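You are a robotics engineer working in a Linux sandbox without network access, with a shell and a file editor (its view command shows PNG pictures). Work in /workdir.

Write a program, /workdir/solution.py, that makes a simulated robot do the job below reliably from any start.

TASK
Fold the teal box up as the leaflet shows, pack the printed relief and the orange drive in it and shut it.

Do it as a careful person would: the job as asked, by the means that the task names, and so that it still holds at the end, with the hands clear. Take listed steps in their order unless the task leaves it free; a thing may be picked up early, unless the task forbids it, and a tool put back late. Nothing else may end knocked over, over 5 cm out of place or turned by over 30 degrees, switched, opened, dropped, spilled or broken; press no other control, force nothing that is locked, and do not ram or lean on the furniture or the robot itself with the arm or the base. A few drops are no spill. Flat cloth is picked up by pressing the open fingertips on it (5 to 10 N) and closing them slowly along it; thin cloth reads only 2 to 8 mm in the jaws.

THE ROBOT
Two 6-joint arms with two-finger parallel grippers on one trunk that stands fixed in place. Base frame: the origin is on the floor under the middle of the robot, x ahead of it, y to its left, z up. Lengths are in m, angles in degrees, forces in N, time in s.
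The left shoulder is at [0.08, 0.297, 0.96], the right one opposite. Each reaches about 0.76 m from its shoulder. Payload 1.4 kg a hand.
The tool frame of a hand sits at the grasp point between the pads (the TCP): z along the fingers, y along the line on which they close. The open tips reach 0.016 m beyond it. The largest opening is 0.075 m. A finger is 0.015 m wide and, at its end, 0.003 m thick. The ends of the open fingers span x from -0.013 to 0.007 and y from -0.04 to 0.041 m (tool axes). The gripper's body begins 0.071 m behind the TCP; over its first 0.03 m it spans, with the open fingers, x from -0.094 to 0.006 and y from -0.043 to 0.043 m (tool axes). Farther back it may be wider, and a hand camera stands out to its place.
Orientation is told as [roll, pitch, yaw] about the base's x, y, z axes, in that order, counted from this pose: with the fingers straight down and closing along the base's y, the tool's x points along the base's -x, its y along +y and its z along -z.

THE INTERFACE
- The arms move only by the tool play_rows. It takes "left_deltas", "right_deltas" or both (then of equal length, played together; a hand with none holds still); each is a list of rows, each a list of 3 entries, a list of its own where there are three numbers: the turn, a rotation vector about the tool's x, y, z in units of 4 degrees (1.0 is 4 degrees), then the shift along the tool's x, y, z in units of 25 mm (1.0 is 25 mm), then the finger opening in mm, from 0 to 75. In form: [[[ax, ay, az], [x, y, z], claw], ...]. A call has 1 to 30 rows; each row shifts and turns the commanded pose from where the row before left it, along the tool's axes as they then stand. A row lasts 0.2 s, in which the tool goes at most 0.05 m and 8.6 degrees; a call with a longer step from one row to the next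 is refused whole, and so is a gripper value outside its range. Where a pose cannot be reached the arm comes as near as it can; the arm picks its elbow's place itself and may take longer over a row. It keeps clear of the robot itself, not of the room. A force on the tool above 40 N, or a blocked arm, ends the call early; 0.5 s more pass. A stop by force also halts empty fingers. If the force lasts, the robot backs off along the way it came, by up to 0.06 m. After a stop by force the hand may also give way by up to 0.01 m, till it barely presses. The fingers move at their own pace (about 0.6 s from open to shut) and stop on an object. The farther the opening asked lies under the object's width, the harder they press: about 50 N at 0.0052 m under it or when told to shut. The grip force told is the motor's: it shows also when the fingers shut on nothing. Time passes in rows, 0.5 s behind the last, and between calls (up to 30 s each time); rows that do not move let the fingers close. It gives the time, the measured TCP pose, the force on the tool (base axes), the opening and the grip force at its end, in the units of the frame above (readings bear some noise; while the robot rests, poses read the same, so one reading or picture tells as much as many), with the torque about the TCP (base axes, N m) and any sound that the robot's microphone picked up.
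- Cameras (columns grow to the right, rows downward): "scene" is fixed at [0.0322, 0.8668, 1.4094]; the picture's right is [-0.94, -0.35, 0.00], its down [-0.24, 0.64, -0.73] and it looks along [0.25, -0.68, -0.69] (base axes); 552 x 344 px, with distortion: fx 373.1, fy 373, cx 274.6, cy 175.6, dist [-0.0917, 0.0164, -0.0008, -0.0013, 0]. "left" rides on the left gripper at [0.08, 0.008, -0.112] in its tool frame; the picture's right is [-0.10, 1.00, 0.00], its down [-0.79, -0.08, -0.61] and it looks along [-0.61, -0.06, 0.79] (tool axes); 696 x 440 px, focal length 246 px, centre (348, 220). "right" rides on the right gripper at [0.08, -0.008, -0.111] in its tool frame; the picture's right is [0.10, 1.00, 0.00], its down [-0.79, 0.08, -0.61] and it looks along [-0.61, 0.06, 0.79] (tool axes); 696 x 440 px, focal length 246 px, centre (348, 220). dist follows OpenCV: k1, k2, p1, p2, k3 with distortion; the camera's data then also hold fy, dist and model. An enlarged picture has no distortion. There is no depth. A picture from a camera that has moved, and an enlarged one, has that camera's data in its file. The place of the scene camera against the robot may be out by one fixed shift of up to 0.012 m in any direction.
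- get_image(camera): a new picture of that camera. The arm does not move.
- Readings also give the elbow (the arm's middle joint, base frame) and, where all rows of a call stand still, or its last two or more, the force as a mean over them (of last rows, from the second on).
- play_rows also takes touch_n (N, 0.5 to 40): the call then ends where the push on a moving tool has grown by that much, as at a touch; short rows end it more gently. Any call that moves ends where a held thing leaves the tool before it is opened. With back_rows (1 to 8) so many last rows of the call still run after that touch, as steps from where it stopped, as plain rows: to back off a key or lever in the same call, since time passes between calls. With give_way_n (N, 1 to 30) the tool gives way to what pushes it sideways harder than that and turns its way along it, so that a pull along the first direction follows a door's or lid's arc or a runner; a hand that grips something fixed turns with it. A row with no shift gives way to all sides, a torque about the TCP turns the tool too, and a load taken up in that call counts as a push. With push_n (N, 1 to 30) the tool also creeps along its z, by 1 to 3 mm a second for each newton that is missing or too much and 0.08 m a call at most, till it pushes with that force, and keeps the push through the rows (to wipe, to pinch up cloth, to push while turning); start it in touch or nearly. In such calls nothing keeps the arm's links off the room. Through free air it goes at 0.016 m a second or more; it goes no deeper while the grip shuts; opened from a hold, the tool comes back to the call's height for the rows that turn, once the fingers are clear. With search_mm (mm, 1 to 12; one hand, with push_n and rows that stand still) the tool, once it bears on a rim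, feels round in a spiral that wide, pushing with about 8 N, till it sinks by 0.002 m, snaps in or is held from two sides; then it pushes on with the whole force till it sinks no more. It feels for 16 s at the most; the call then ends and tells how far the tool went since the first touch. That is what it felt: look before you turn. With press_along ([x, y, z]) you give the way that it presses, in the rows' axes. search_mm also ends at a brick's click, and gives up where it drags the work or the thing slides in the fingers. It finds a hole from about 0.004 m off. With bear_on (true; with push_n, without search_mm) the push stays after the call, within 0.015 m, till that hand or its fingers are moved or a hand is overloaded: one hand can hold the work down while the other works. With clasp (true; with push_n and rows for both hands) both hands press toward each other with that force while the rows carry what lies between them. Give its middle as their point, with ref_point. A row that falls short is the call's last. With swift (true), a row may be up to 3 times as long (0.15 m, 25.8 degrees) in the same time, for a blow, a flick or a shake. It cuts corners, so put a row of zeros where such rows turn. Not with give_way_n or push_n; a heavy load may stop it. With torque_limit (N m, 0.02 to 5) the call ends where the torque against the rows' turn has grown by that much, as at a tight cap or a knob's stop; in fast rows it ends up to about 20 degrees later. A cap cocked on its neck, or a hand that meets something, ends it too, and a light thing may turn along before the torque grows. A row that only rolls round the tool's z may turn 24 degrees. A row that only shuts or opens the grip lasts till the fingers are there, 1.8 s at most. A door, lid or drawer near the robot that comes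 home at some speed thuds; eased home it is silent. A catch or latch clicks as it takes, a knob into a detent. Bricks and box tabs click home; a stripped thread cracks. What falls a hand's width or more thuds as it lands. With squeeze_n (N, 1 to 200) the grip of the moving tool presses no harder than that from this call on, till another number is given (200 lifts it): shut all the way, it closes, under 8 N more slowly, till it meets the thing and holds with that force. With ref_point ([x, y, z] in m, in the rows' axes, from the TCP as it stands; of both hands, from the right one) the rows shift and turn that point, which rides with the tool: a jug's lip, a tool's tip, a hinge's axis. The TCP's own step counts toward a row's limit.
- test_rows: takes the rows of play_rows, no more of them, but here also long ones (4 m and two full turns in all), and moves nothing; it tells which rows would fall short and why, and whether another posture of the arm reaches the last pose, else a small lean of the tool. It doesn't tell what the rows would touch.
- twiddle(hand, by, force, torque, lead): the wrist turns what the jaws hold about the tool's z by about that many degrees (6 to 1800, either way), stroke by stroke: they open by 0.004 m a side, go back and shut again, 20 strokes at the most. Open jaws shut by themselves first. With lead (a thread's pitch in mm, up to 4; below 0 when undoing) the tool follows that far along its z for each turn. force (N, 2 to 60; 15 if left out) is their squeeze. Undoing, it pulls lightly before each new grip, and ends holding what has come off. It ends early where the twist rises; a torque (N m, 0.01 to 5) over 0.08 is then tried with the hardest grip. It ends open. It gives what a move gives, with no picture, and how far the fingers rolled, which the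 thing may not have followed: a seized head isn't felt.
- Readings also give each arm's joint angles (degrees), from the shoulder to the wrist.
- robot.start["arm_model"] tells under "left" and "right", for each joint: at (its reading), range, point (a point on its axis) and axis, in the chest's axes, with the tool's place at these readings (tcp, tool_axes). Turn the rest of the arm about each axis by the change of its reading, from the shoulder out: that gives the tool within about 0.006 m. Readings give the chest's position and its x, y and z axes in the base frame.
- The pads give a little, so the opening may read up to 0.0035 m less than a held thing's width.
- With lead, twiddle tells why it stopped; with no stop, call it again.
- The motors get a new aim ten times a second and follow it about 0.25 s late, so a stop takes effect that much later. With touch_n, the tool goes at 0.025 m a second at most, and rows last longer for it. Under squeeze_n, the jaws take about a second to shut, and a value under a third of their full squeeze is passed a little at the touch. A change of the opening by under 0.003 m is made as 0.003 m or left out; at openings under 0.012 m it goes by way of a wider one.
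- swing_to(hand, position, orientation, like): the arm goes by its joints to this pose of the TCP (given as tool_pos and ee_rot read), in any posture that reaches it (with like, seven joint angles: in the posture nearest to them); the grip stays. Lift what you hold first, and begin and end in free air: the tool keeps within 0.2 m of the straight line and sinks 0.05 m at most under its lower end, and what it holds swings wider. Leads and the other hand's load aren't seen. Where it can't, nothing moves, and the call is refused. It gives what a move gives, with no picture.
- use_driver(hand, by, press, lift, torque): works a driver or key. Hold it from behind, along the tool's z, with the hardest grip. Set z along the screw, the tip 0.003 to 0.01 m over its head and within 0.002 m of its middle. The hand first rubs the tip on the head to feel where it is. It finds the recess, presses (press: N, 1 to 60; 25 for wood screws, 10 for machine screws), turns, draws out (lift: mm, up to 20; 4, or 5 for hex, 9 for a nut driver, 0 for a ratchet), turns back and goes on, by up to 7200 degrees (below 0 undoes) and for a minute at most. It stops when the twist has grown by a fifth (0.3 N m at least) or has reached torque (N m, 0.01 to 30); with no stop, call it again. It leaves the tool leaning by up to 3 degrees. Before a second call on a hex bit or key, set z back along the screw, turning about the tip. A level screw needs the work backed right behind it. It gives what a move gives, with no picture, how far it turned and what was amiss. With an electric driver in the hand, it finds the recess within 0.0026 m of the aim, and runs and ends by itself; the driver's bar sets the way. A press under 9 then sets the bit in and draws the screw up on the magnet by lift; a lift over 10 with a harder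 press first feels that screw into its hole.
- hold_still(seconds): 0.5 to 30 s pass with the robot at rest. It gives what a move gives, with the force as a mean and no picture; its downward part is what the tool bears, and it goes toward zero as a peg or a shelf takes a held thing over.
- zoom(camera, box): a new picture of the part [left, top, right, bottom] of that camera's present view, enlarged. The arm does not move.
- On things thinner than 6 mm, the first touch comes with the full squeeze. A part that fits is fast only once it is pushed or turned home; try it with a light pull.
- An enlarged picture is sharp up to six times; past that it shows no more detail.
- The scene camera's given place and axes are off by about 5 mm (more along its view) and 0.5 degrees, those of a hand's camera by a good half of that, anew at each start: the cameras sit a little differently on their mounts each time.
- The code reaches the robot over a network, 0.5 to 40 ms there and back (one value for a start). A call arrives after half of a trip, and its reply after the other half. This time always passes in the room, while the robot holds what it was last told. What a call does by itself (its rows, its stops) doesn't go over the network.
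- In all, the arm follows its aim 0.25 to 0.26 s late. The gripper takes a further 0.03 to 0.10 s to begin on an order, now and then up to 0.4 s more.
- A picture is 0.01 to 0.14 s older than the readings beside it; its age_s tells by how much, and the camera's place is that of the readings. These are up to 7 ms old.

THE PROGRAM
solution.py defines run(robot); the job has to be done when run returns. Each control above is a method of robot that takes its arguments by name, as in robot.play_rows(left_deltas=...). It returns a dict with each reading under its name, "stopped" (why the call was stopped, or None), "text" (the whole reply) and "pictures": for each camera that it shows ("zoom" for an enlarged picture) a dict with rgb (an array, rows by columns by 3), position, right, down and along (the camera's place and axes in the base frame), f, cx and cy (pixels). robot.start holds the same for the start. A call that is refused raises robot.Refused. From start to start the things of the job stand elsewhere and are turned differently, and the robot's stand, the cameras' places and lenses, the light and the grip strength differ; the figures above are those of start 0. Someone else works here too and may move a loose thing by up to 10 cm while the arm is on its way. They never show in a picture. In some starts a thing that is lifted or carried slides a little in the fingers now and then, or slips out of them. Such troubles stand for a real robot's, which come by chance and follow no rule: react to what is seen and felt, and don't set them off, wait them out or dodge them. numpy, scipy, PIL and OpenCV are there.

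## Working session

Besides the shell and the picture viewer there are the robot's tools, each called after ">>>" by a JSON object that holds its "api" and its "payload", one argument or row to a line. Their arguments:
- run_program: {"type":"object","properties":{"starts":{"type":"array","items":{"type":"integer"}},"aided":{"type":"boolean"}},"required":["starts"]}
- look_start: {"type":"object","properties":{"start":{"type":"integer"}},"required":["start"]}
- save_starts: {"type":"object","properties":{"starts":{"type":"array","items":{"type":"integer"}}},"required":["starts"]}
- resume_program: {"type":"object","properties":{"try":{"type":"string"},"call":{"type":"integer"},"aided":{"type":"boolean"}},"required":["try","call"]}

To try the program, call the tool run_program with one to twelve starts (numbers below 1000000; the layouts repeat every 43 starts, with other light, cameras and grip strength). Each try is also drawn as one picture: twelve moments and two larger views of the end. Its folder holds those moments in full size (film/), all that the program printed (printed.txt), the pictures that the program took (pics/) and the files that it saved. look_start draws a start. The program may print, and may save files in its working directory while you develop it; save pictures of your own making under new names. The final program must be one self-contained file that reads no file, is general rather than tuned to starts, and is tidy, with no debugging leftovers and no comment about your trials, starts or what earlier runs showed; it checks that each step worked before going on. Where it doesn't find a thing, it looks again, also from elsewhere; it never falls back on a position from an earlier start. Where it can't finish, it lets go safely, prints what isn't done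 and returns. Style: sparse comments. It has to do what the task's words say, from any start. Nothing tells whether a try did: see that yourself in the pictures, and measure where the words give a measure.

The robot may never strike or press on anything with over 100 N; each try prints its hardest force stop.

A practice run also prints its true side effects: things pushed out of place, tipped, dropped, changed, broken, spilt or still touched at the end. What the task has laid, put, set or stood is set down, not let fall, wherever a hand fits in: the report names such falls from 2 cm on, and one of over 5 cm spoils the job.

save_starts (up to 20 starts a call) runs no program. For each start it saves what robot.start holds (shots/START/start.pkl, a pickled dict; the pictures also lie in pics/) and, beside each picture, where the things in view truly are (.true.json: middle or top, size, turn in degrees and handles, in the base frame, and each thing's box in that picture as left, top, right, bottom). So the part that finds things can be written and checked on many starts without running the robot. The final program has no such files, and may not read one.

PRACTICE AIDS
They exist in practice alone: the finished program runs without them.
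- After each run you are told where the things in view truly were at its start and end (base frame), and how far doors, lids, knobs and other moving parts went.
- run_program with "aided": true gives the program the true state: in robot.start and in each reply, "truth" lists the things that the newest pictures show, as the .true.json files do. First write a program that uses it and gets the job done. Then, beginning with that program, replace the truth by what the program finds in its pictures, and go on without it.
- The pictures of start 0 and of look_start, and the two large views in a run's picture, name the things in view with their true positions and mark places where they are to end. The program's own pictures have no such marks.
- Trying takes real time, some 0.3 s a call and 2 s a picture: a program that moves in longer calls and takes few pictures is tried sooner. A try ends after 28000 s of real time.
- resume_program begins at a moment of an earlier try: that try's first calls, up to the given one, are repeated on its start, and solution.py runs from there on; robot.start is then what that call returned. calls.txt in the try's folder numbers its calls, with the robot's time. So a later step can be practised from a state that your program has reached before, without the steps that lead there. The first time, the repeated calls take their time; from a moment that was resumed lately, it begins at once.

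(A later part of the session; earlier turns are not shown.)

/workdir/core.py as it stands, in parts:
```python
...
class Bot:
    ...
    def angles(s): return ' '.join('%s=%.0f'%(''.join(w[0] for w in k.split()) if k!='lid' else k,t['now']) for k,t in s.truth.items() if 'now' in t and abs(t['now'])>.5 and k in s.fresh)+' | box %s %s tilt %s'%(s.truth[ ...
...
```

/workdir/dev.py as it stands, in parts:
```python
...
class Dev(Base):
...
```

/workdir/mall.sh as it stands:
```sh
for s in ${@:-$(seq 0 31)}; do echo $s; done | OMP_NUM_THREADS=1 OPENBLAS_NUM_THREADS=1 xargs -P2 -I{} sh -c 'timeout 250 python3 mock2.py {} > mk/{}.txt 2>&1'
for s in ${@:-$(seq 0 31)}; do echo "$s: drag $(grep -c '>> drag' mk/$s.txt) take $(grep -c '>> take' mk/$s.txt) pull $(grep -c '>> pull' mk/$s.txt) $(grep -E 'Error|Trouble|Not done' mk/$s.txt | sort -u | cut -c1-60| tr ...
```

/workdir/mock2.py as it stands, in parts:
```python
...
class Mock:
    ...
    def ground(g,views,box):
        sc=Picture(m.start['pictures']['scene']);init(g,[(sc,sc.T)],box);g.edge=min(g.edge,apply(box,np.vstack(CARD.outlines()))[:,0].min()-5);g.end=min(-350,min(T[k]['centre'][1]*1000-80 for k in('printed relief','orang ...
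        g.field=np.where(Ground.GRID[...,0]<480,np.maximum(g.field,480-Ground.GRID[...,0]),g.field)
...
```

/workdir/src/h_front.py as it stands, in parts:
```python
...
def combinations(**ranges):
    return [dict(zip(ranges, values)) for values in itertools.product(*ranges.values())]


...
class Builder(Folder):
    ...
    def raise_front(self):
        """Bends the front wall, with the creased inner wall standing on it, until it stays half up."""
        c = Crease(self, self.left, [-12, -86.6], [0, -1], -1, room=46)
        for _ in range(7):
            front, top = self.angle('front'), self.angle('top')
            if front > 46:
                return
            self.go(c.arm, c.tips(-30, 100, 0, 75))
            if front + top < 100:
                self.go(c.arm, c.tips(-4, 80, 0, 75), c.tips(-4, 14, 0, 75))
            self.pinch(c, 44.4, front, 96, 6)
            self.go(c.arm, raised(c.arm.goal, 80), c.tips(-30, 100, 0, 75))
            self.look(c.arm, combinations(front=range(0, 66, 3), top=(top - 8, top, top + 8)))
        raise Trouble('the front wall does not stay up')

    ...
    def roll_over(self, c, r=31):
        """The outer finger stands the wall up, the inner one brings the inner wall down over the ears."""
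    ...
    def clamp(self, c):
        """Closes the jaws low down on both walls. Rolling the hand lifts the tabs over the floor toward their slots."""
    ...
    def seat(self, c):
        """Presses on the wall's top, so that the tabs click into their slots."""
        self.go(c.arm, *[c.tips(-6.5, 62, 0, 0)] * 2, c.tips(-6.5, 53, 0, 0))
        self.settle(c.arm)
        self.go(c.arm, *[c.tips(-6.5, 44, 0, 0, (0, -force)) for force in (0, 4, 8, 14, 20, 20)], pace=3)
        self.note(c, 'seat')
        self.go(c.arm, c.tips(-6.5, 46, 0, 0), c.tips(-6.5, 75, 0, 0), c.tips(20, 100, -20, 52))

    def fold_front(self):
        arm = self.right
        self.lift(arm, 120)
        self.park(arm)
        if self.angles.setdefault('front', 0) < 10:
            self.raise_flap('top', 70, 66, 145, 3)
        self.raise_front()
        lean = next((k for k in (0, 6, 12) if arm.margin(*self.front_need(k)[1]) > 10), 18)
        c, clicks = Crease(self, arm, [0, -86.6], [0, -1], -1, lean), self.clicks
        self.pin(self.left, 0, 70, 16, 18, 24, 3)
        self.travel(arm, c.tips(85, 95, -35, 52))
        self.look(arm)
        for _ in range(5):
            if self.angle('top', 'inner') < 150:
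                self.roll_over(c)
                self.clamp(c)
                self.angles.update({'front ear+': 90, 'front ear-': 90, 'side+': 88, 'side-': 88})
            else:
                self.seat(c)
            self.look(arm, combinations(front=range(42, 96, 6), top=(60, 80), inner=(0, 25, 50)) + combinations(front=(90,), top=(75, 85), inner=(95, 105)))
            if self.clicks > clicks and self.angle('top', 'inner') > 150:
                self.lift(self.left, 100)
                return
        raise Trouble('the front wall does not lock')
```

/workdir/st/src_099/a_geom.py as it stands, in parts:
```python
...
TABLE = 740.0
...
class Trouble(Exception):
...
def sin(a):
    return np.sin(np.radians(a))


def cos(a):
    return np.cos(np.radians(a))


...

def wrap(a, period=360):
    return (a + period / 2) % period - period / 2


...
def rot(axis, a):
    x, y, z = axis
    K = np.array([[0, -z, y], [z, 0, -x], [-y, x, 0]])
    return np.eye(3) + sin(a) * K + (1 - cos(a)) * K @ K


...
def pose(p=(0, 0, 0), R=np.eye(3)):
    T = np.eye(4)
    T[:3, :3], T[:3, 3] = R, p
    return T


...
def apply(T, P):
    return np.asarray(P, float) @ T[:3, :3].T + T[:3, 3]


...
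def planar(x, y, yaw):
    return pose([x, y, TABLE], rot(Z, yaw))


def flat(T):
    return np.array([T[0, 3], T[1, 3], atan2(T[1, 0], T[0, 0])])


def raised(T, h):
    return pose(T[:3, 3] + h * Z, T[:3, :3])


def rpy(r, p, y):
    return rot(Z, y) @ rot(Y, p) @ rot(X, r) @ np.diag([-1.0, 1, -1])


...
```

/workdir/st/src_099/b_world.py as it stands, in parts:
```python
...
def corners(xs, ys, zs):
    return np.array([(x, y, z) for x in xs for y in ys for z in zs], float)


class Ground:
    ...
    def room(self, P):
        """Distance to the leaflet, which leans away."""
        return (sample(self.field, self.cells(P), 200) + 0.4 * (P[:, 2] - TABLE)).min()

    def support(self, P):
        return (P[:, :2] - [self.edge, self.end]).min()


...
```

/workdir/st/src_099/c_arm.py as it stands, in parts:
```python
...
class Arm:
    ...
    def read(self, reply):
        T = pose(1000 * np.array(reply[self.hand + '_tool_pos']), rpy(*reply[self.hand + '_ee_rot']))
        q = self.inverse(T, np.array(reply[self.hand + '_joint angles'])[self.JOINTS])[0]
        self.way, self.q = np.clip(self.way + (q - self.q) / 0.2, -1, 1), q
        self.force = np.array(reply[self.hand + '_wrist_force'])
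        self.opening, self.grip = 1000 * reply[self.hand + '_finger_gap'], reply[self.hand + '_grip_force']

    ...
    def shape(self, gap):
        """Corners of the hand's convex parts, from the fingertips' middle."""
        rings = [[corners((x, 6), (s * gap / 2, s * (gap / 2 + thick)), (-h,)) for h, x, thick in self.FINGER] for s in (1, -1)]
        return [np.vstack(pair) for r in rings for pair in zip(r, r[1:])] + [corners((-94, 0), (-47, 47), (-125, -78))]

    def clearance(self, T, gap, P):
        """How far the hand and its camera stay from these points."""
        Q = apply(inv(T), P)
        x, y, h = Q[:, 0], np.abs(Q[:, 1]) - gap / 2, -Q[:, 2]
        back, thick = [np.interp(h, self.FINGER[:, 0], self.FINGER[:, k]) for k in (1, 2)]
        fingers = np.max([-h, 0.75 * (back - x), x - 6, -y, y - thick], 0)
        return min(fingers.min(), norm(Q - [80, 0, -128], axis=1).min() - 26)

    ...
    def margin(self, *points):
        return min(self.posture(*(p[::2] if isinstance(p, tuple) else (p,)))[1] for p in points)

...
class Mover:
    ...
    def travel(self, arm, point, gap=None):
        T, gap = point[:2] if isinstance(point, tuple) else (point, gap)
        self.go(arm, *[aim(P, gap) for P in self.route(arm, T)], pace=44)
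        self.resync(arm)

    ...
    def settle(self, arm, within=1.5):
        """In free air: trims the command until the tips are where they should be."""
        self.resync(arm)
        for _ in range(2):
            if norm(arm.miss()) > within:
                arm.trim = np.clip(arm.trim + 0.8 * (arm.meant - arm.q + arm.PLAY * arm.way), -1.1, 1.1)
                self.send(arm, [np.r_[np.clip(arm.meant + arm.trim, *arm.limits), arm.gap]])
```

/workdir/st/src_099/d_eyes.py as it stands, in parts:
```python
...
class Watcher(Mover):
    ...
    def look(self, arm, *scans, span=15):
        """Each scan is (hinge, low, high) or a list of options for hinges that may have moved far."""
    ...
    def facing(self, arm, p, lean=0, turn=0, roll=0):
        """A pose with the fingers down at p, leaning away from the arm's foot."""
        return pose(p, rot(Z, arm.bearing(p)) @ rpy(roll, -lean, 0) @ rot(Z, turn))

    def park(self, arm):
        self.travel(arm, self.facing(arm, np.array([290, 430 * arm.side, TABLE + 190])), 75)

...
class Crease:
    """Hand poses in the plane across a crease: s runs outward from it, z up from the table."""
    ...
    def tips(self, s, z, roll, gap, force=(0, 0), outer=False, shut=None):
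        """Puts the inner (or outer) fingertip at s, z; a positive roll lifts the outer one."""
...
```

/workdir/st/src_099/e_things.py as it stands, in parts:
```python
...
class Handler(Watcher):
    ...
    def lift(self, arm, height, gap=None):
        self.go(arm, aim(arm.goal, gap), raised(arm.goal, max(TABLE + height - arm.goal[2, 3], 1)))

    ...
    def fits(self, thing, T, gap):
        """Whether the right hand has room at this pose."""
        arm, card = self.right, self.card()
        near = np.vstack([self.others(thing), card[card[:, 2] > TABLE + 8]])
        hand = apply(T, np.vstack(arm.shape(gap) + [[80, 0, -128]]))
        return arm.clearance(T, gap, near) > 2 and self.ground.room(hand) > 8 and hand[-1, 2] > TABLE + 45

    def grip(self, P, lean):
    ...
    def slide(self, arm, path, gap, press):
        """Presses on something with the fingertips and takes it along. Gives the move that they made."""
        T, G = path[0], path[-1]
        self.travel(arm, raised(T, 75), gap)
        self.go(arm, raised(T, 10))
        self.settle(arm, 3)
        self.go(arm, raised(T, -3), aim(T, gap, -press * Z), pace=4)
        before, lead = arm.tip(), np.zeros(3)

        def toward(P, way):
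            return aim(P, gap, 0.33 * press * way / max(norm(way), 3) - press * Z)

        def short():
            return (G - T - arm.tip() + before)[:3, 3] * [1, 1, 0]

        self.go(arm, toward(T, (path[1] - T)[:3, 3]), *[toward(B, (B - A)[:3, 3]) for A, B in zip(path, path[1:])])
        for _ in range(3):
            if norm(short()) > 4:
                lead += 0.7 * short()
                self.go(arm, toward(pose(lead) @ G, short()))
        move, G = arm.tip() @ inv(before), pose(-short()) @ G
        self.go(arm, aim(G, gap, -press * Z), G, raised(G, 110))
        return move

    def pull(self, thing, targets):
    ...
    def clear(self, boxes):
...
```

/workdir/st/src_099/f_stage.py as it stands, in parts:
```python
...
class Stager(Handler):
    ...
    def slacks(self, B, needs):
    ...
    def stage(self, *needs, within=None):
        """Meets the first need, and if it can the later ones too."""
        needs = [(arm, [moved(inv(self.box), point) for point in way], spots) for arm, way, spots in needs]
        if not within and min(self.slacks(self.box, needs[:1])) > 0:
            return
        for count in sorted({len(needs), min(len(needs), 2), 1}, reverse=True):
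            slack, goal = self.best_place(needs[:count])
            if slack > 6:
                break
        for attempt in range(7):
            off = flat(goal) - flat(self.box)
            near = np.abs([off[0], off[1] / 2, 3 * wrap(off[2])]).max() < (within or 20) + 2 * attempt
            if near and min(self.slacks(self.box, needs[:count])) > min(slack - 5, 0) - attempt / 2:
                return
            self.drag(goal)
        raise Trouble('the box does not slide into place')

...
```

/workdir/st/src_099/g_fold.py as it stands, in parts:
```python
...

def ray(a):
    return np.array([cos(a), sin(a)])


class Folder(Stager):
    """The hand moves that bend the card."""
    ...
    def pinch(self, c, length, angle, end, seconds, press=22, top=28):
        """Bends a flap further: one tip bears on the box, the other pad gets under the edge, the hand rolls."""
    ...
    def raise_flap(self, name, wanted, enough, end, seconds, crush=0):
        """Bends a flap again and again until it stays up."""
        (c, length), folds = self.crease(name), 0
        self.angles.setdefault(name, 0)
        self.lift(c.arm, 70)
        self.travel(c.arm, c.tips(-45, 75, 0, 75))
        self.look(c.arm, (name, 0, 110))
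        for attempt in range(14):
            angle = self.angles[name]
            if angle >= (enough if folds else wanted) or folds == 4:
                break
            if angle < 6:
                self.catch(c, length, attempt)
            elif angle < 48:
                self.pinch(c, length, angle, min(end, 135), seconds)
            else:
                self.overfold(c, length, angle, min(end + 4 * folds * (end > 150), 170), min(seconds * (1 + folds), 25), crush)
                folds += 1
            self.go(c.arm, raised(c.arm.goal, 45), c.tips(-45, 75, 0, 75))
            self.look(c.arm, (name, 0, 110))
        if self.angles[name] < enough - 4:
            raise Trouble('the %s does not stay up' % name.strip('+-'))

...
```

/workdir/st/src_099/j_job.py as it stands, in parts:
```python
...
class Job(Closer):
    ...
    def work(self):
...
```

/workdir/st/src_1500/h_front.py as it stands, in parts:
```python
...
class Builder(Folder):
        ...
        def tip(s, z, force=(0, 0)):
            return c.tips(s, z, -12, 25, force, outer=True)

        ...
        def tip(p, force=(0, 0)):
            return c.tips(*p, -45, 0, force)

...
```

View /workdir/v/m.png

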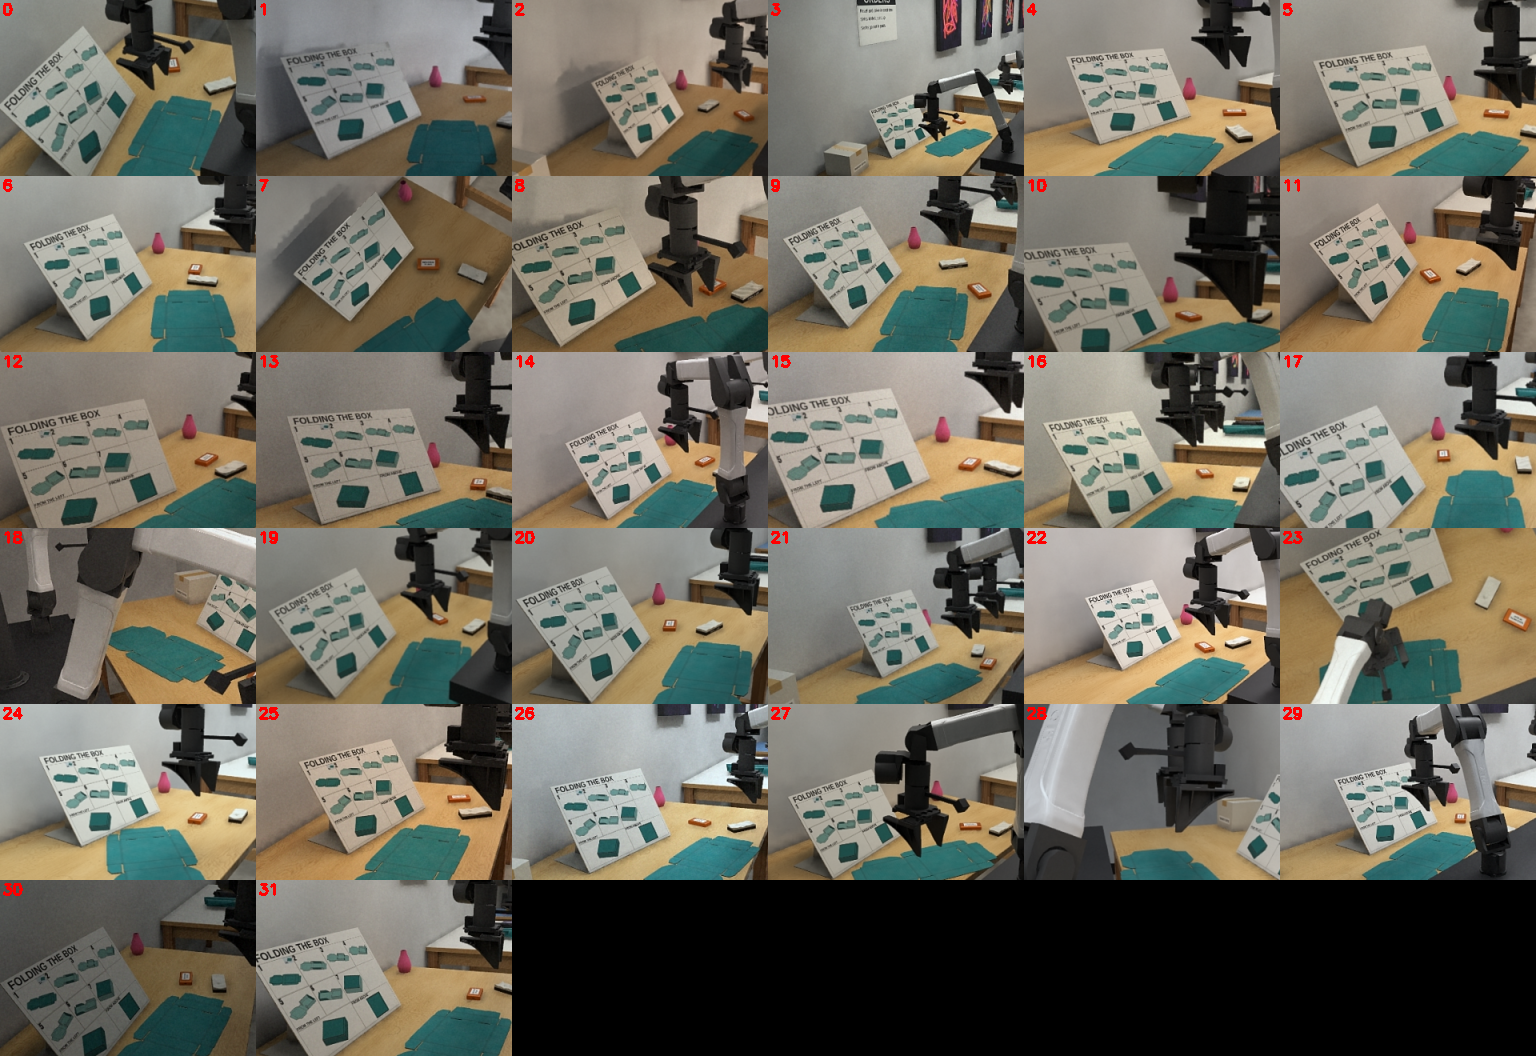

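```bash
cd /workdir; python3 - <<'E'
p='src/f_stage.py';s=open(p).read()
a=s.index("        for attempt in range(7):")
s=s[:a]+'''        for _ in range(8):
            if abs(wrap(flat(goal)[2] - flat(self.box)[2])) > 60:
                self.drag(goal)
        for attempt in range(8):
            off = flat(goal) - flat(self.box)
            near = np.abs([off[0], off[1] / 2, 3 * wrap(off[2])]).max() < (within or 20) + 2 * attempt
            if near and min(self.slacks(self.box, needs[:count])) > min(slack - 5, 0) - attempt / 2:
                return
            self.drag(goal)
        raise Trouble('the box does not slide into place')

    def holds(self):
        """Ways to take the box along: a pose of the left hand, and how hard it presses (not at all where it grips a side)."""
        sides = [(s, self.angle('side+' if s > 0 else 'side-')) for s in sorted((1, -1), key=lambda s: s * self.box[0, 0])]
        for (s, angle), lean, flip in itertools.product(sides, (0, 15, 30), (-1, 1)):
            if angle > 70:
                c = Crease(self, self.left, [81.5 * s, 20], [s, 0], flip, lean)
                yield c.tips(*(26 * ray(angle) - 1.5 * ray(angle - 90)), angle - 90, 3)[0], 0
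            elif angle < 3:
                # Where the panels' corners meet, the table resists a twist least.
                yield self.box @ pose([77 * s, 108.5, 3], rpy(0, -lean, 90 + 90 * flip)), 19
        for lean, v in itertools.product((0, 12, 24, 36, 48), (0, 180, 240)):
            yield self.facing(self.left, apply(self.box, [0, v, 3]), lean), 11

    def drag(self, goal):
        """Slides the box toward the goal. Pressing fingertips slip a little in a turn, so they turn farther."""
        arm, hub = self.left, np.array([0, 108.0, 3])
        turn = wrap(flat(goal)[2] - flat(self.box)[2])
        start, end = apply(self.box, hub), apply(goal, hub)
        if abs(turn) > 60:
            turn, end = self.turnabout(start, end, turn)
        steps = np.linspace(0, 1, int(max(norm(end - start) / 12, abs(turn) / 5)) + 2)
        boxes = [planar(*(start + t * (end - start))[:2], flat(self.box)[2] + t * turn) @ pose(-hub[1] * Y) for t in steps]
        self.clear(boxes[::len(boxes) // 10 + 1] + [boxes[-1], goal])
        self.lift(self.right, 120)
        self.park(self.right)
        for T, press in self.holds():
            path = [B @ inv(self.box) @ T for B in boxes]
            path = [pose(P[:3, 3], rot(Z, 0.3 * t * turn * (press > 0)) @ P[:3, :3]) for t, P in zip(steps, path)]
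            if arm.margin(*[aim(P, 0, -press * Z) for P in path[::len(path) // 6 + 1] + path[-1:]], raised(T, 75)) > 6:
                self.lift(arm, 90)
                self.box = boxes[-1]
                if press:
                    self.slide(arm, path, 75, press)
                else:
                    self.tow(arm, path)
                self.travel(arm, self.facing(arm, apply(self.box, [0, 60, 130])), 75)
                self.look(arm, span=120 if abs(turn) > 10 else 25)
                return
        raise Trouble('the box is out of reach')

    def tow(self, arm, path):
        T, G = path[0], path[-1]
        self.travel(arm, raised(T, 75), 30)
        self.go(arm, raised(T, 26))
        self.settle(arm)
        self.go(arm, T, *[aim(T, 0)] * 4, *path, pace=13, squeeze_n=20)
        self.settle(arm)
        self.go(arm, *[aim(G, 30)] * 3, raised(G, 30), raised(G, 90))

    def turnabout(self, start, end, turn):
        """A box that lies the wrong way round first goes where it has room, then its lid swings past the far side."""
        hubs = corners(range(460, 290, -10), (end[1], end[1] - 20, end[1] + 20), (TABLE + 3,))
        hub = max(hubs, key=lambda p: min(self.ground.room(p[None]) - 240, 3 * (self.ground.support(p[None]) - 70), 10)
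                  - abs(p[0] - max(end[0], self.ground.edge + 130)) / 20)
        return 0 if norm(hub - start) > 40 and abs(turn) > 140 else min(turn % 360 - 40, 55), hub
'''
open(p,'w').write(s)
p='src/g_fold.py';s=open(p).read()
s=s.replace('''def ray(a):
    return np.array([cos(a), sin(a)])


''','')
s=s.replace("for attempt in range(14):","for attempt in range(26):")
open(p,'w').write(s)
p='src/a_geom.py';s=open(p).read()
s=s.replace('''def wrap(a''','''def ray(a):
    return np.array([cos(a), sin(a)])


def wrap(a''')
open(p,'w').write(s)
p='src/e_things.py';s=open(p).read()
s=s.replace('''takes it along. Gives the move that they made."""''','''takes it along."""''')
s=s.replace('''        move, G = arm.tip() @ inv(before), pose(-short()) @ G
        self.go(arm, aim(G, gap, -press * Z), G, raised(G, 110))
        return move
''','''        G = pose(-short()) @ G
        self.go(arm, aim(G, gap, -press * Z), G, raised(G, 110))
''')
open(p,'w').write(s)
p='src/h_front.py';s=open(p).read()
s=s.replace("if front > 46:","if front > 38:").replace("self.pinch(c, 44.4, front, 96, 6)","self.pinch(c, 44.4, front, 96, 6, top=28 if front < 27 else 21)")
a=s.index("        for _ in range(5):\n            if self.angle('top', 'inner') < 150")
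s=s[:a]+'''        for _ in range(6):
            if self.angle('front') < 80:
                clicks = self.clicks
                self.roll_over(c)
                self.clamp(c)
                self.angles.update({'front ear+': 90, 'front ear-': 90, 'side+': 88, 'side-': 88})
            else:
                self.seat(c)
            self.look(arm, combinations(front=range(42, 96, 6), top=(70,), inner=(0, 25, 45)) + combinations(front=(90,), top=(83,), inner=(96,)))
            if self.angle('front') > 80:
                self.angles.update(front=89.5, top=83, inner=96)
                if self.clicks > clicks:
                    self.lift(self.left, 100)
                    return
        raise Trouble('the front wall does not lock')
'''
open(p,'w').write(s)
E
cp st/once.py solution.py; sh mall.sh 7 8 17 13 24 3 15 0
```

```text
7: drag 4 take 2 pull 0  time 627 pics 38 cpu 9 swing_lid miss -11 340 l 467 461 890 tuck apart 21 344 r 407 77 853
8: drag 5 take 3 pull 0  time 666 pics 39 cpu 10 tuck apart 21 372 r 367 77 853
17: drag 4 take 3 pull 1  time 678 pics 38 cpu 12 tuck apart 21 371 r 367 77 853
13: drag 1 take 2 pull 0  time 577 pics 35 cpu 8 swing_lid miss -3 309 l 447 461 890 tuck apart 21 313 r 387 77 853
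24: drag 1 take 3 pull 0  time 604 pics 35 cpu 8 swing_lid miss -11 325 l 467 461 890 tuck apart 21 329 r 407 77 853
3: drag 1 take 0 pull 1 Trouble: the drive is out of reach| time 432 pics 27 cpu 7 
15: drag 1 take 3 pull 1  time 611 pics 35 cpu 10 tuck apart 21 335 r 367 77 853
0: drag 2 take 3 pull 1  time 631 pics 36 cpu 11 tuck apart 21 343 r 337 77 853
```

```bash
cd /workdir; cat > t11.py <<'E'
import sys; sys.path.insert(0,'/workdir')
from dev import *
class Quit(Exception): pass
def quit(s): raise Quit()
old=Dev.pull
def pull(s,thing,targets):
    try: old(s,thing,targets)
    except Trouble:
        arm,P=s.right,thing.pose;print('FAIL',thing.name,flat(P),[flat(t.pose) for t in s.things],flat(s.box),flat(targets[0]),len(targets),s.ground.edge)
        for lean, turn in ((0, 0), (20, 0), (32, 90), (32, -90), (45, 90), (45, -90), (56, 90), (56, -90)):
            T = s.facing(arm, P[:3, 3] + (thing.size[2] + 2 * sin(lean)) * Z, lean, turn);G=s.facing(arm,T[:3,3]+(targets[0]-P)[:3,3],lean,turn)
            hand = apply(T, np.vstack(arm.shape(0) + [[80, 0, -128]]))
            print(lean,turn,'%.0f %.0f %.0f'%(arm.margin(aim(T,0,-7*Z)),arm.margin(aim(G,0,-7*Z)),arm.margin(raised(T,75))),s.fits(thing,T,0),'%.0f %.0f'%(s.ground.room(hand),hand[-1,2]-TABLE))
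        raise
Dev.pull=pull
def run(robot):
    Dev.recover=quit
    try: Dev(robot).work()
    except Quit: pass
E
for s in 2 3 18; do python3 mock2.py $s t11.py 2>&1 | grep -A9 "FAIL"; done
```

```text
FAIL relief [ 555. -152.   83.] [array([ 555., -152.,   83.]), array([418., 142.,  90.])] [385. 140.   0.] [ 390. -200.   90.] 25 175.0
0 0 -18 50 -35 False -21 148
20 0 42 47 35 False -8 114
32 90 34 24 33 False -5 130
32 -90 34 19 33 False -5 130
45 90 34 -5 33 False -4 112
45 -90 34 -24 33 False -4 112
56 90 33 -35 32 False -4 93
56 -90 33 -52 32 False -4 93
Trouble: the relief is out of reach
FAIL drive [ 589. -315.  -23.] [array([ 638., -118., -108.]), array([ 589., -315.,  -23.])] [365. 140.   4.] [ 390. -200.   90.] 25 50.0
0 0 -26 50 -48 False -201 146
20 0 36 47 28 False -166 112
32 90 34 24 33 False -177 128
32 -90 34 19 33 False -138 128
45 90 34 -5 32 False -174 110
45 -90 34 -24 32 False -138 110
56 90 33 -35 32 False -172 91
56 -90 33 -52 32 False -137 91
Trouble: the drive is out of reach
FAIL drive [ 648. -136.  -53.] [array([382., 142.,  90.]), array([ 648., -136.,  -53.])] [415. 140.   0.] [ 390. -200.   90.] 25 260.0
0 0 -77 50 -85 False -51 146
20 0 -20 47 -27 False -41 112
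32 90 33 24 32 False -55 128
32 -90 33 19 32 False -44 128
45 90 33 -5 32 False -52 110
45 -90 33 -24 32 False -44 110
56 90 33 -35 31 False -50 91
56 -90 33 -52 31 False -44 91
Trouble: the drive is out of reach
```

```bash
cd /workdir; python3 - <<'E'
p='src/e_things.py';s=open(p).read()
s=s.replace("""        return arm.clearance(T, gap, near) > 2 and self.ground.room(hand) > 8 and hand[-1, 2] > TABLE + 45
""","""        room = self.ground.room(hand) - min(self.ground.room(apply(thing.pose, thing.corners)), 8)
        return arm.clearance(T, gap, near) > 2 and room > 0 and hand[-1, 2] > TABLE + 45
""")
open(p,'w').write(s)
E
cat > st/twice.py <<'E'
import sys; sys.path.insert(0,'/workdir')
from dev import *
class Quit(Exception): pass
old=Dev.recover;count=[]
def quit(s):
    count.append(1)
    if len(count)>2: raise Quit()
    old(s)
def run(robot):
    Dev.recover=quit
    try: Dev(robot).work()
    except Quit: pass
E
cp st/twice.py solution.py; sh mall.sh 2 3 18 20
```

```text
2: drag 1 take 2 pull 3 Trouble: the relief is out of reach| time 533 pics 30 cpu 14 
3: drag 1 take 2 pull 1  time 598 pics 35 cpu 11 tuck apart 21 320 r 351 75 853
18: drag 1 take 2 pull 1  time 600 pics 35 cpu 11 swing_lid miss -7 317 l 457 461 890 tuck apart 21 321 r 397 77 853
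20: drag 1 take 2 pull 1  time 601 pics 35 cpu 11 swing_lid miss -7 317 l 457 461 890 tuck apart 21 321 r 397 77 853
```

>>> {"api": "run_program", "payload": {
  "starts": [17,7,0,3,24,2,18,20],
  "aided": true
}}

```text
start 17: the program ran to its end; ended at 1187 s after 747 calls; force stops 1, the hardest at 40 N; side effects: none; picture: runs/104_start17/film.png
truly, at the start (base frame, m): teal box middle [0.386, 0.273, 0.741], turned -161.0 degrees; printed relief middle [0.354, -0.123, 0.752], turned -72.0 degrees; teal box inside top [0.386, 0.272, 0.743], turned -161.0 degrees; orange drive middle [0.677, -0.1, 0.749], turned -61.0 degrees; teal box right side middle [0.288, 0.239, 0.741], turned to 0.0 degrees (shut 90.0, open 0.0); teal box right back ear middle [0.324, 0.137, 0.741], turned to 0.0 degrees (shut 90.0, open 0.0); teal box back wall middle [0.422, 0.171, 0.741], turned to -0.0 degrees (shut 90.0, open 0.0); teal box front wall middle [0.35, 0.375, 0.741], turned to -0.0 degrees (shut 90.0, open 0.0); teal box right front ear middle [0.252, 0.343, 0.741], turned to -0.0 degrees (shut 90.0, open 0.0); teal box wall top middle [0.341, 0.399, 0.741], turned to -0.0 degrees (shut 90.0, open 0.0); teal box left side middle [0.483, 0.307, 0.741], turned to 0.0 degrees (shut 90.0, open 0.0); teal box inner wall middle [0.333, 0.422, 0.741], turned to 0.0 degrees (shut 90.0, open 0.0); teal box left back ear middle [0.518, 0.206, 0.741], turned to 0.0 degrees (shut 90.0, open 0.0); teal box left front ear middle [0.446, 0.411, 0.741], turned to -0.0 degrees (shut 90.0, open 0.0); teal box lid middle [0.456, 0.074, 0.741], turned to 0.0 degrees (shut 90.0, open 0.0); teal box right lid wing middle [0.369, 0.04, 0.741], turned to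 0.0 degrees (shut 90.0, open 0.0)
truly, at the end (base frame, m): teal box middle [0.384, 0.143, 0.741], turned -3.0 degrees; printed relief middle [0.415, 0.144, 0.755], turned -92.0 degrees; teal box inside top [0.384, 0.145, 0.743], turned -3.0 degrees; orange drive middle [0.349, 0.144, 0.752], turned 87.0 degrees; teal box left back ear middle [0.331, 0.23, 0.763], turned to 89.3 degrees (shut 90.0, open 0.0); teal box back wall middle [0.388, 0.231, 0.763], turned to 87.1 degrees (shut 90.0, open 0.0); teal box right back ear middle [0.445, 0.224, 0.763], turned to 89.3 degrees (shut 90.0, open 0.0); teal box left lid wing middle [0.307, 0.152, 0.768], turned to 90.1 degrees (shut 90.0, open 0.0); teal box lid middle [0.384, 0.15, 0.784], turned to 93.0 degrees (shut 90.0, open 0.0); teal box left side middle [0.302, 0.148, 0.763], turned to 89.3 degrees (shut 90.0, open 0.0); teal box right lid wing middle [0.459, 0.143, 0.768], turned to 95.1 degrees (shut 90.0, open 0.0); teal box right side middle [0.465, 0.139, 0.763], turned to 89.3 degrees (shut 90.0, open 0.0); teal box left front ear middle [0.325, 0.063, 0.763], turned to 89.5 degrees (shut 90.0, open 0.0); teal box wall top middle [0.379, 0.06, 0.784], turned to 92.0 degrees (shut 90.0, open 0.0); teal box lid flap middle [0.38, 0.068, 0.767], turned to 86.2 degrees (shut 90.0, open 0.0); leaflet middle [0.698, 0.369, 0.873], turned -86.0 degrees
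truly, parts that move: teal box right side turns from 90 (shut) to 0 (open) degrees: 0 at the start, 0 to 141.3 on the way, 89.3 at the end; teal box right back ear turns from 90 (shut) to 0 (open) degrees: 0 at the start, -11.2 to 156.1 on the way, 89.3 at the end; teal box back wall turns from 90 (shut) to 0 (open) degrees: -0 at the start, -0.4 to 90.6 on the way, 87.1 at the end; teal box front wall turns from 90 (shut) to 0 (open) degrees: -0 at the start, -0.4 to 91.4 on the way, 89.3 at the end; teal box right front ear turns from 90 (shut) to 0 (open) degrees: -0 at the start, -10.9 to 143.3 on the way, 89.5 at the end; teal box wall top turns from 90 (shut) to 0 (open) degrees: -0 at the start, -0 to 133.7 on the way, 92 at the end; teal box left side turns from 90 (shut) to 0 (open) degrees: 0 at the start, 0 to 146.1 on the way, 89.3 at the end; teal box inner wall turns from 90 (shut) to 0 (open) degrees: 0 at the start, -1.2 to 100.9 on the way, 87.2 at the end
8.] [ 0. -1.  1.]
651 >> put [348.5 170.6 -92.2] t=1033
660 look l 224 0.85 [381.3 164.9  -2.1] [-5.7  3.9  0.9] 
661 spy relief 0.94 1.00 [415. 165.  88.] [-3.  3.  0.]
661 spy drive 0.85 1.00 [347. 166.  88.] [-5.  4.  1.]
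663 >> shut t=1052
663 >> steady t=1052
666 look r 229 0.65 [382.8 166.1  -2.6] [-4.2  5.1  0.4] 
670 steady in [-7.7 46.9] out [-7.7 46.9] F [-0.8  0.3 10.7] gap 0.0 7 top=83 inn=96 fla=54
673 look l 192 0.66 [384.1 164.4  -2.6] [-2.9  3.4  0.4] fla=54/54
673 >> raise_lid t=1064
680 grip in [214.4  19.1] out [216.5  17.6] F [-0.7 -1.7  0.7] gap 2.6 11 top=87 inn=92
683 look l 257 0.83 [384.2 160.2  -2.8] [-1.8  3.2  1.2] bac=8/0 lid=1/-1 top=83/88 inn=96/91
684 >> steady t=1082
687 look r 240 0.63 [382.3 161.9  -3. ] [-3.7  4.9  1. ] top=83/88 inn=96/91
691 steady in [-7.5 46.5] out [-7.5 46.5] F [-1.7 -0.6 12.7] gap 0.0 30 bac=11 top=90 inn=89
694 look l 190 0.82 [383.7 161.   -3.1] [-2.3  4.   0.9] fla=55/54 top=83/90 inn=96/89
694 >> raise_lid t=1090
700 grip in [213.4  15.6] out [213.4  15.6] F [ 0.9  0.2 -0.9] gap 0.0 0 
703 look l 253 0.82 [382.4 159.1  -2.9] [-3.6  2.1  1.1] bac=8/11 lid=1/-2 top=83/91 inn=96/88
704 >> steady t=1108
707 look r 238 0.63 [382.  161.9  -3.1] [-4.   4.9  0.9] top=83/91 inn=96/88
711 steady in [-6.3 47.2] out [-6.3 47.2] F [ 0.4 -0.5  9.6] gap 0.0 42 lid=-2
714 look l 190 0.64 [384.4 160.6  -3. ] [-1.6  3.6  1. ] fla=55/54 top=83/91 inn=96/88
714 >> raise_lid t=1117
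719 grip in [214.8  15.3] out [214.8  15.3] F [ 0.3  0.3 -0.2] gap 0.0 0 
722 look l 248 0.81 [383.3 158.4  -2.8] [-2.7  1.4  1.2] bac=8/11 lid=3/-2 top=83/91 inn=96/88
722 >> swing_lid t=1131
724 upright in [-73.5 152.5] out [-73.  152.1] F [1.7 1.  0.8] gap 0.7 0 top=92 inn=87 lid=32
725 swung in [-117.8  106.3] out [-117.2  105.8] F [-1.4  1.1  0.8] gap 0.7 0 lid=61
726 >> tuck t=1143
728 look r 175 0.70 [381.3 149.3  -3. ] [-2.7  2.3  1. ] lid=59/60 top=83/92 inn=96/87
729 take in [-46.3 100.7] out [15.3 79.9] F [1.4 1.5 0.4] gap 65.0 1 bac=91 lid=68
733 stop in [ 7.5 -0.1] out [ 7.8 -0.2] F [-0.2  1.  14.7] gap 0.3 0 
735 look r 154 0.66 [380.3 148.7  -2.9] [-3.7  1.7  1.1] lid=65/67 top=83/92 inn=96/87
737 tuck in [-37.8  76.4] out [-12.9  51. ] F [ 0.  -1.9  1.1] gap 35.6 1 bac=89 lid=83 fla=100
738 pressed in [-34.2  53. ] out [-2.8 52.6] F [-0.3  1.8  9.9] gap 31.4 0 bac=87 lid=93 fla=86
743 look r 137 0.66 [378.2 145.2  -1.5] [-5.8  2.2  1.5] bac=92/87 lid=96/93 top=83/92 inn=96/87 fla=54/86
The box is folded, packed and shut.

start 7: the program ran to its end; ended at 563 s after 391 calls; force stops 1, the hardest at 40 N; side effects: none; picture: runs/104_start7/film.png
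truly, at the start (base frame, m): teal box middle [0.464, 0.326, 0.741], turned 161.0 degrees; printed relief middle [0.418, -0.137, 0.752], turned -170.0 degrees; teal box inside top [0.464, 0.324, 0.743], turned 161.0 degrees; orange drive middle [0.6, -0.067, 0.749], turned 35.0 degrees; teal box right front ear middle [0.402, 0.464, 0.741], turned to -0.0 degrees (shut 90.0, open 0.0); teal box right side middle [0.367, 0.359, 0.741], turned to 0.0 degrees (shut 90.0, open 0.0); teal box inner wall middle [0.515, 0.475, 0.741], turned to 0.0 degrees (shut 90.0, open 0.0); teal box wall top middle [0.507, 0.452, 0.741], turned to 0.0 degrees (shut 90.0, open 0.0); teal box front wall middle [0.499, 0.429, 0.741], turned to -0.0 degrees (shut 90.0, open 0.0); teal box right back ear middle [0.332, 0.257, 0.741], turned to 0.0 degrees (shut 90.0, open 0.0); teal box left front ear middle [0.597, 0.398, 0.741], turned to -0.0 degrees (shut 90.0, open 0.0)
truly, at the end (base frame, m): teal box middle [0.337, 0.148, 0.741], turned -17.0 degrees; printed relief middle [0.404, -0.203, 0.752], turned -90.0 degrees; teal box inside top [0.338, 0.149, 0.743], turned -17.0 degrees; orange drive middle [0.505, -0.201, 0.749], turned 89.0 degrees; teal box right side middle [0.436, 0.117, 0.744], turned to 7.2 degrees (shut 90.0, open 0.0); teal box right back ear middle [0.467, 0.22, 0.744], turned to 0.6 degrees (shut 90.0, open 0.0); teal box right front ear middle [0.403, 0.012, 0.744], turned to 0.2 degrees (shut 90.0, open 0.0); teal box right lid wing middle [0.49, 0.324, 0.742], turned to 0.3 degrees (shut 90.0, open 0.0); teal box back wall middle [0.369, 0.251, 0.741], turned to 0.0 degrees (shut 90.0, open 0.0); teal box front wall middle [0.305, 0.044, 0.742],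 turned to 0.3 degrees (shut 90.0, open 0.0); teal box lid middle [0.4, 0.349, 0.741], turned to -0.0 degrees (shut 90.0, open 0.0); leaflet middle [0.802, 0.111, 0.873], turned -91.0 degrees; teal box wall top middle [0.298, 0.02, 0.742], turned to -0.0 degrees (shut 90.0, open 0.0); teal box inner wall middle [0.291, -0.003, 0.742], turned to -0.0 degrees (shut 90.0, open 0.0); teal box left side middle [0.239, 0.178, 0.742], turned to 0.4 degrees (shut 90.0, open 0.0); teal box left back ear middle [0.271, 0.281, 0.742], turned to 0.7 degrees (shut 90.0, open 0.0)
truly, parts that move: teal box right front ear turns from 90 (shut) to 0 (open) degrees: -0 at the start, -0 to 0.5 on the way, 0.2 at the end; teal box right side turns from 90 (shut) to 0 (open) degrees: 0 at the start, -0.2 to 9.7 on the way, 7.2 at the end; teal box inner wall turns from 90 (shut) to 0 (open) degrees: 0 at the start, 0 to 0 on the way, -0 at the end; teal box wall top turns from 90 (shut) to 0 (open) degrees: 0 at the start, -0.1 to 0 on the way, -0 at the end; teal box front wall turns from 90 (shut) to 0 (open) degrees: -0 at the start, -0.3 to 0.8 on the way, 0.3 at the end; teal box right back ear turns from 90 (shut) to 0 (open) degrees: 0 at the start, 0 to 1.4 on the way, 0.6 at the end; teal box left front ear turns from 90 (shut) to 0 (open) degrees: -0 at the start, -0 to 0.5 on the way, 0.1 at the end; teal box right lid wing turns from 90 (shut) to 0 (open) degrees: 0 at the start, 0 to 0.4 on the way, 0.3 at the end
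[-31.8   3.9] out [12.  27.3] F [ 2.3 -0.8 13.1] gap 49.6 0 s+=2
288 look l 156 0.75 [404.5 130.2 -10.8] [-17.5   0.2   0.2] s+=22/2
292 sq in [-26.1  -0.4] out [42.7 -0.4] F [ 0.3 -0.5 20.3] gap 68.8 7 
293 roll in [-31.8   3.5] out [16.5 29.2] F [ 0.9 -0.9 14.9] gap 54.7 0 s+=2
297 look l 151 0.76 [406.7 130.1 -10.6] [-16.3   0.1   0.4] s+=21/2
301 sq in [-28.1  -1.1] out [43.7 -1.4] F [ 2.3 -0.5 21.7] gap 71.8 8 s+=3
302 roll in [-30.9   3.8] out [16.4 28.9] F [ 1.8 -1.  13.2] gap 53.6 0 
306 look l 165 0.83 [406.6 129.5 -10.6] [-16.4  -0.5   0.4] s+=5/5
313 sq in [-18.7   2.3] out [42.9 -0.4] F [ 5.3 -1.3 17.3] gap 61.6 15 s+=6
314 roll in [-20.    1.6] out [20.4 17.3] F [ 2.  -1.7  9.5] gap 43.4 0 
317 look l 172 0.85 [400.1 131.6 -10.7] [-15.9  -0.4   0.3] s+=2/6
323 sq in [-22.7   3.3] out [40.2  1.4] F [ 3.9 -1.8 16.4] gap 62.9 10 s+=8
324 roll in [-24.7  -1.8] out [14.9 12.5] F [ 3.4 -2.8  8.3] gap 42.1 0 s+=6
327 look l 193 0.93 [382.9 137.  -11. ] [-16.1  -0.   -0. ] s+=0/6
333 sq in [-23.5   2.1] out [39.6 -1.3] F [ 6.2 -1.4 18.1] gap 63.2 14 s+=10
334 roll in [-25.7  -0.4] out [13.2 13.6] F [ 3.9 -1.9  8. ] gap 41.4 0 s+=6
337 look l 194 0.93 [363.5 141.9 -11.4] [-16.5  -1.1   0.6] s+=0/6
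343 sq in [-23.9   2.3] out [37.9 -0.2] F [ 5.1 -1.8 17.8] gap 61.8 15 s+=9
344 roll in [-25.9  -0.3] out [14.8 14.5] F [ 3.7 -1.8 10.3] gap 43.3 0 s+=6
347 look l 170 0.81 [340.  147.6 -11.7] [-16.   -1.4   0.3] s+=1/6
353 sq in [-24.7   2.4] out [37.7 -0.8] F [ 5.8 -1.6 19.5] gap 62.5 14 
354 roll in [-24.8  -0. ] out [13.3 13.8] F [ 2.2 -2.6  9.9] gap 40.6 0 
357 look l 175 0.81 [317.2 154.6 -12.2] [-16.8  -1.4  -0.2] s+=1/6
363 STOP stopped in row 4 (left hand): the force on the tool passed its limit at 40 N (the readings are from after the stop); the commanded pose is now the measured one
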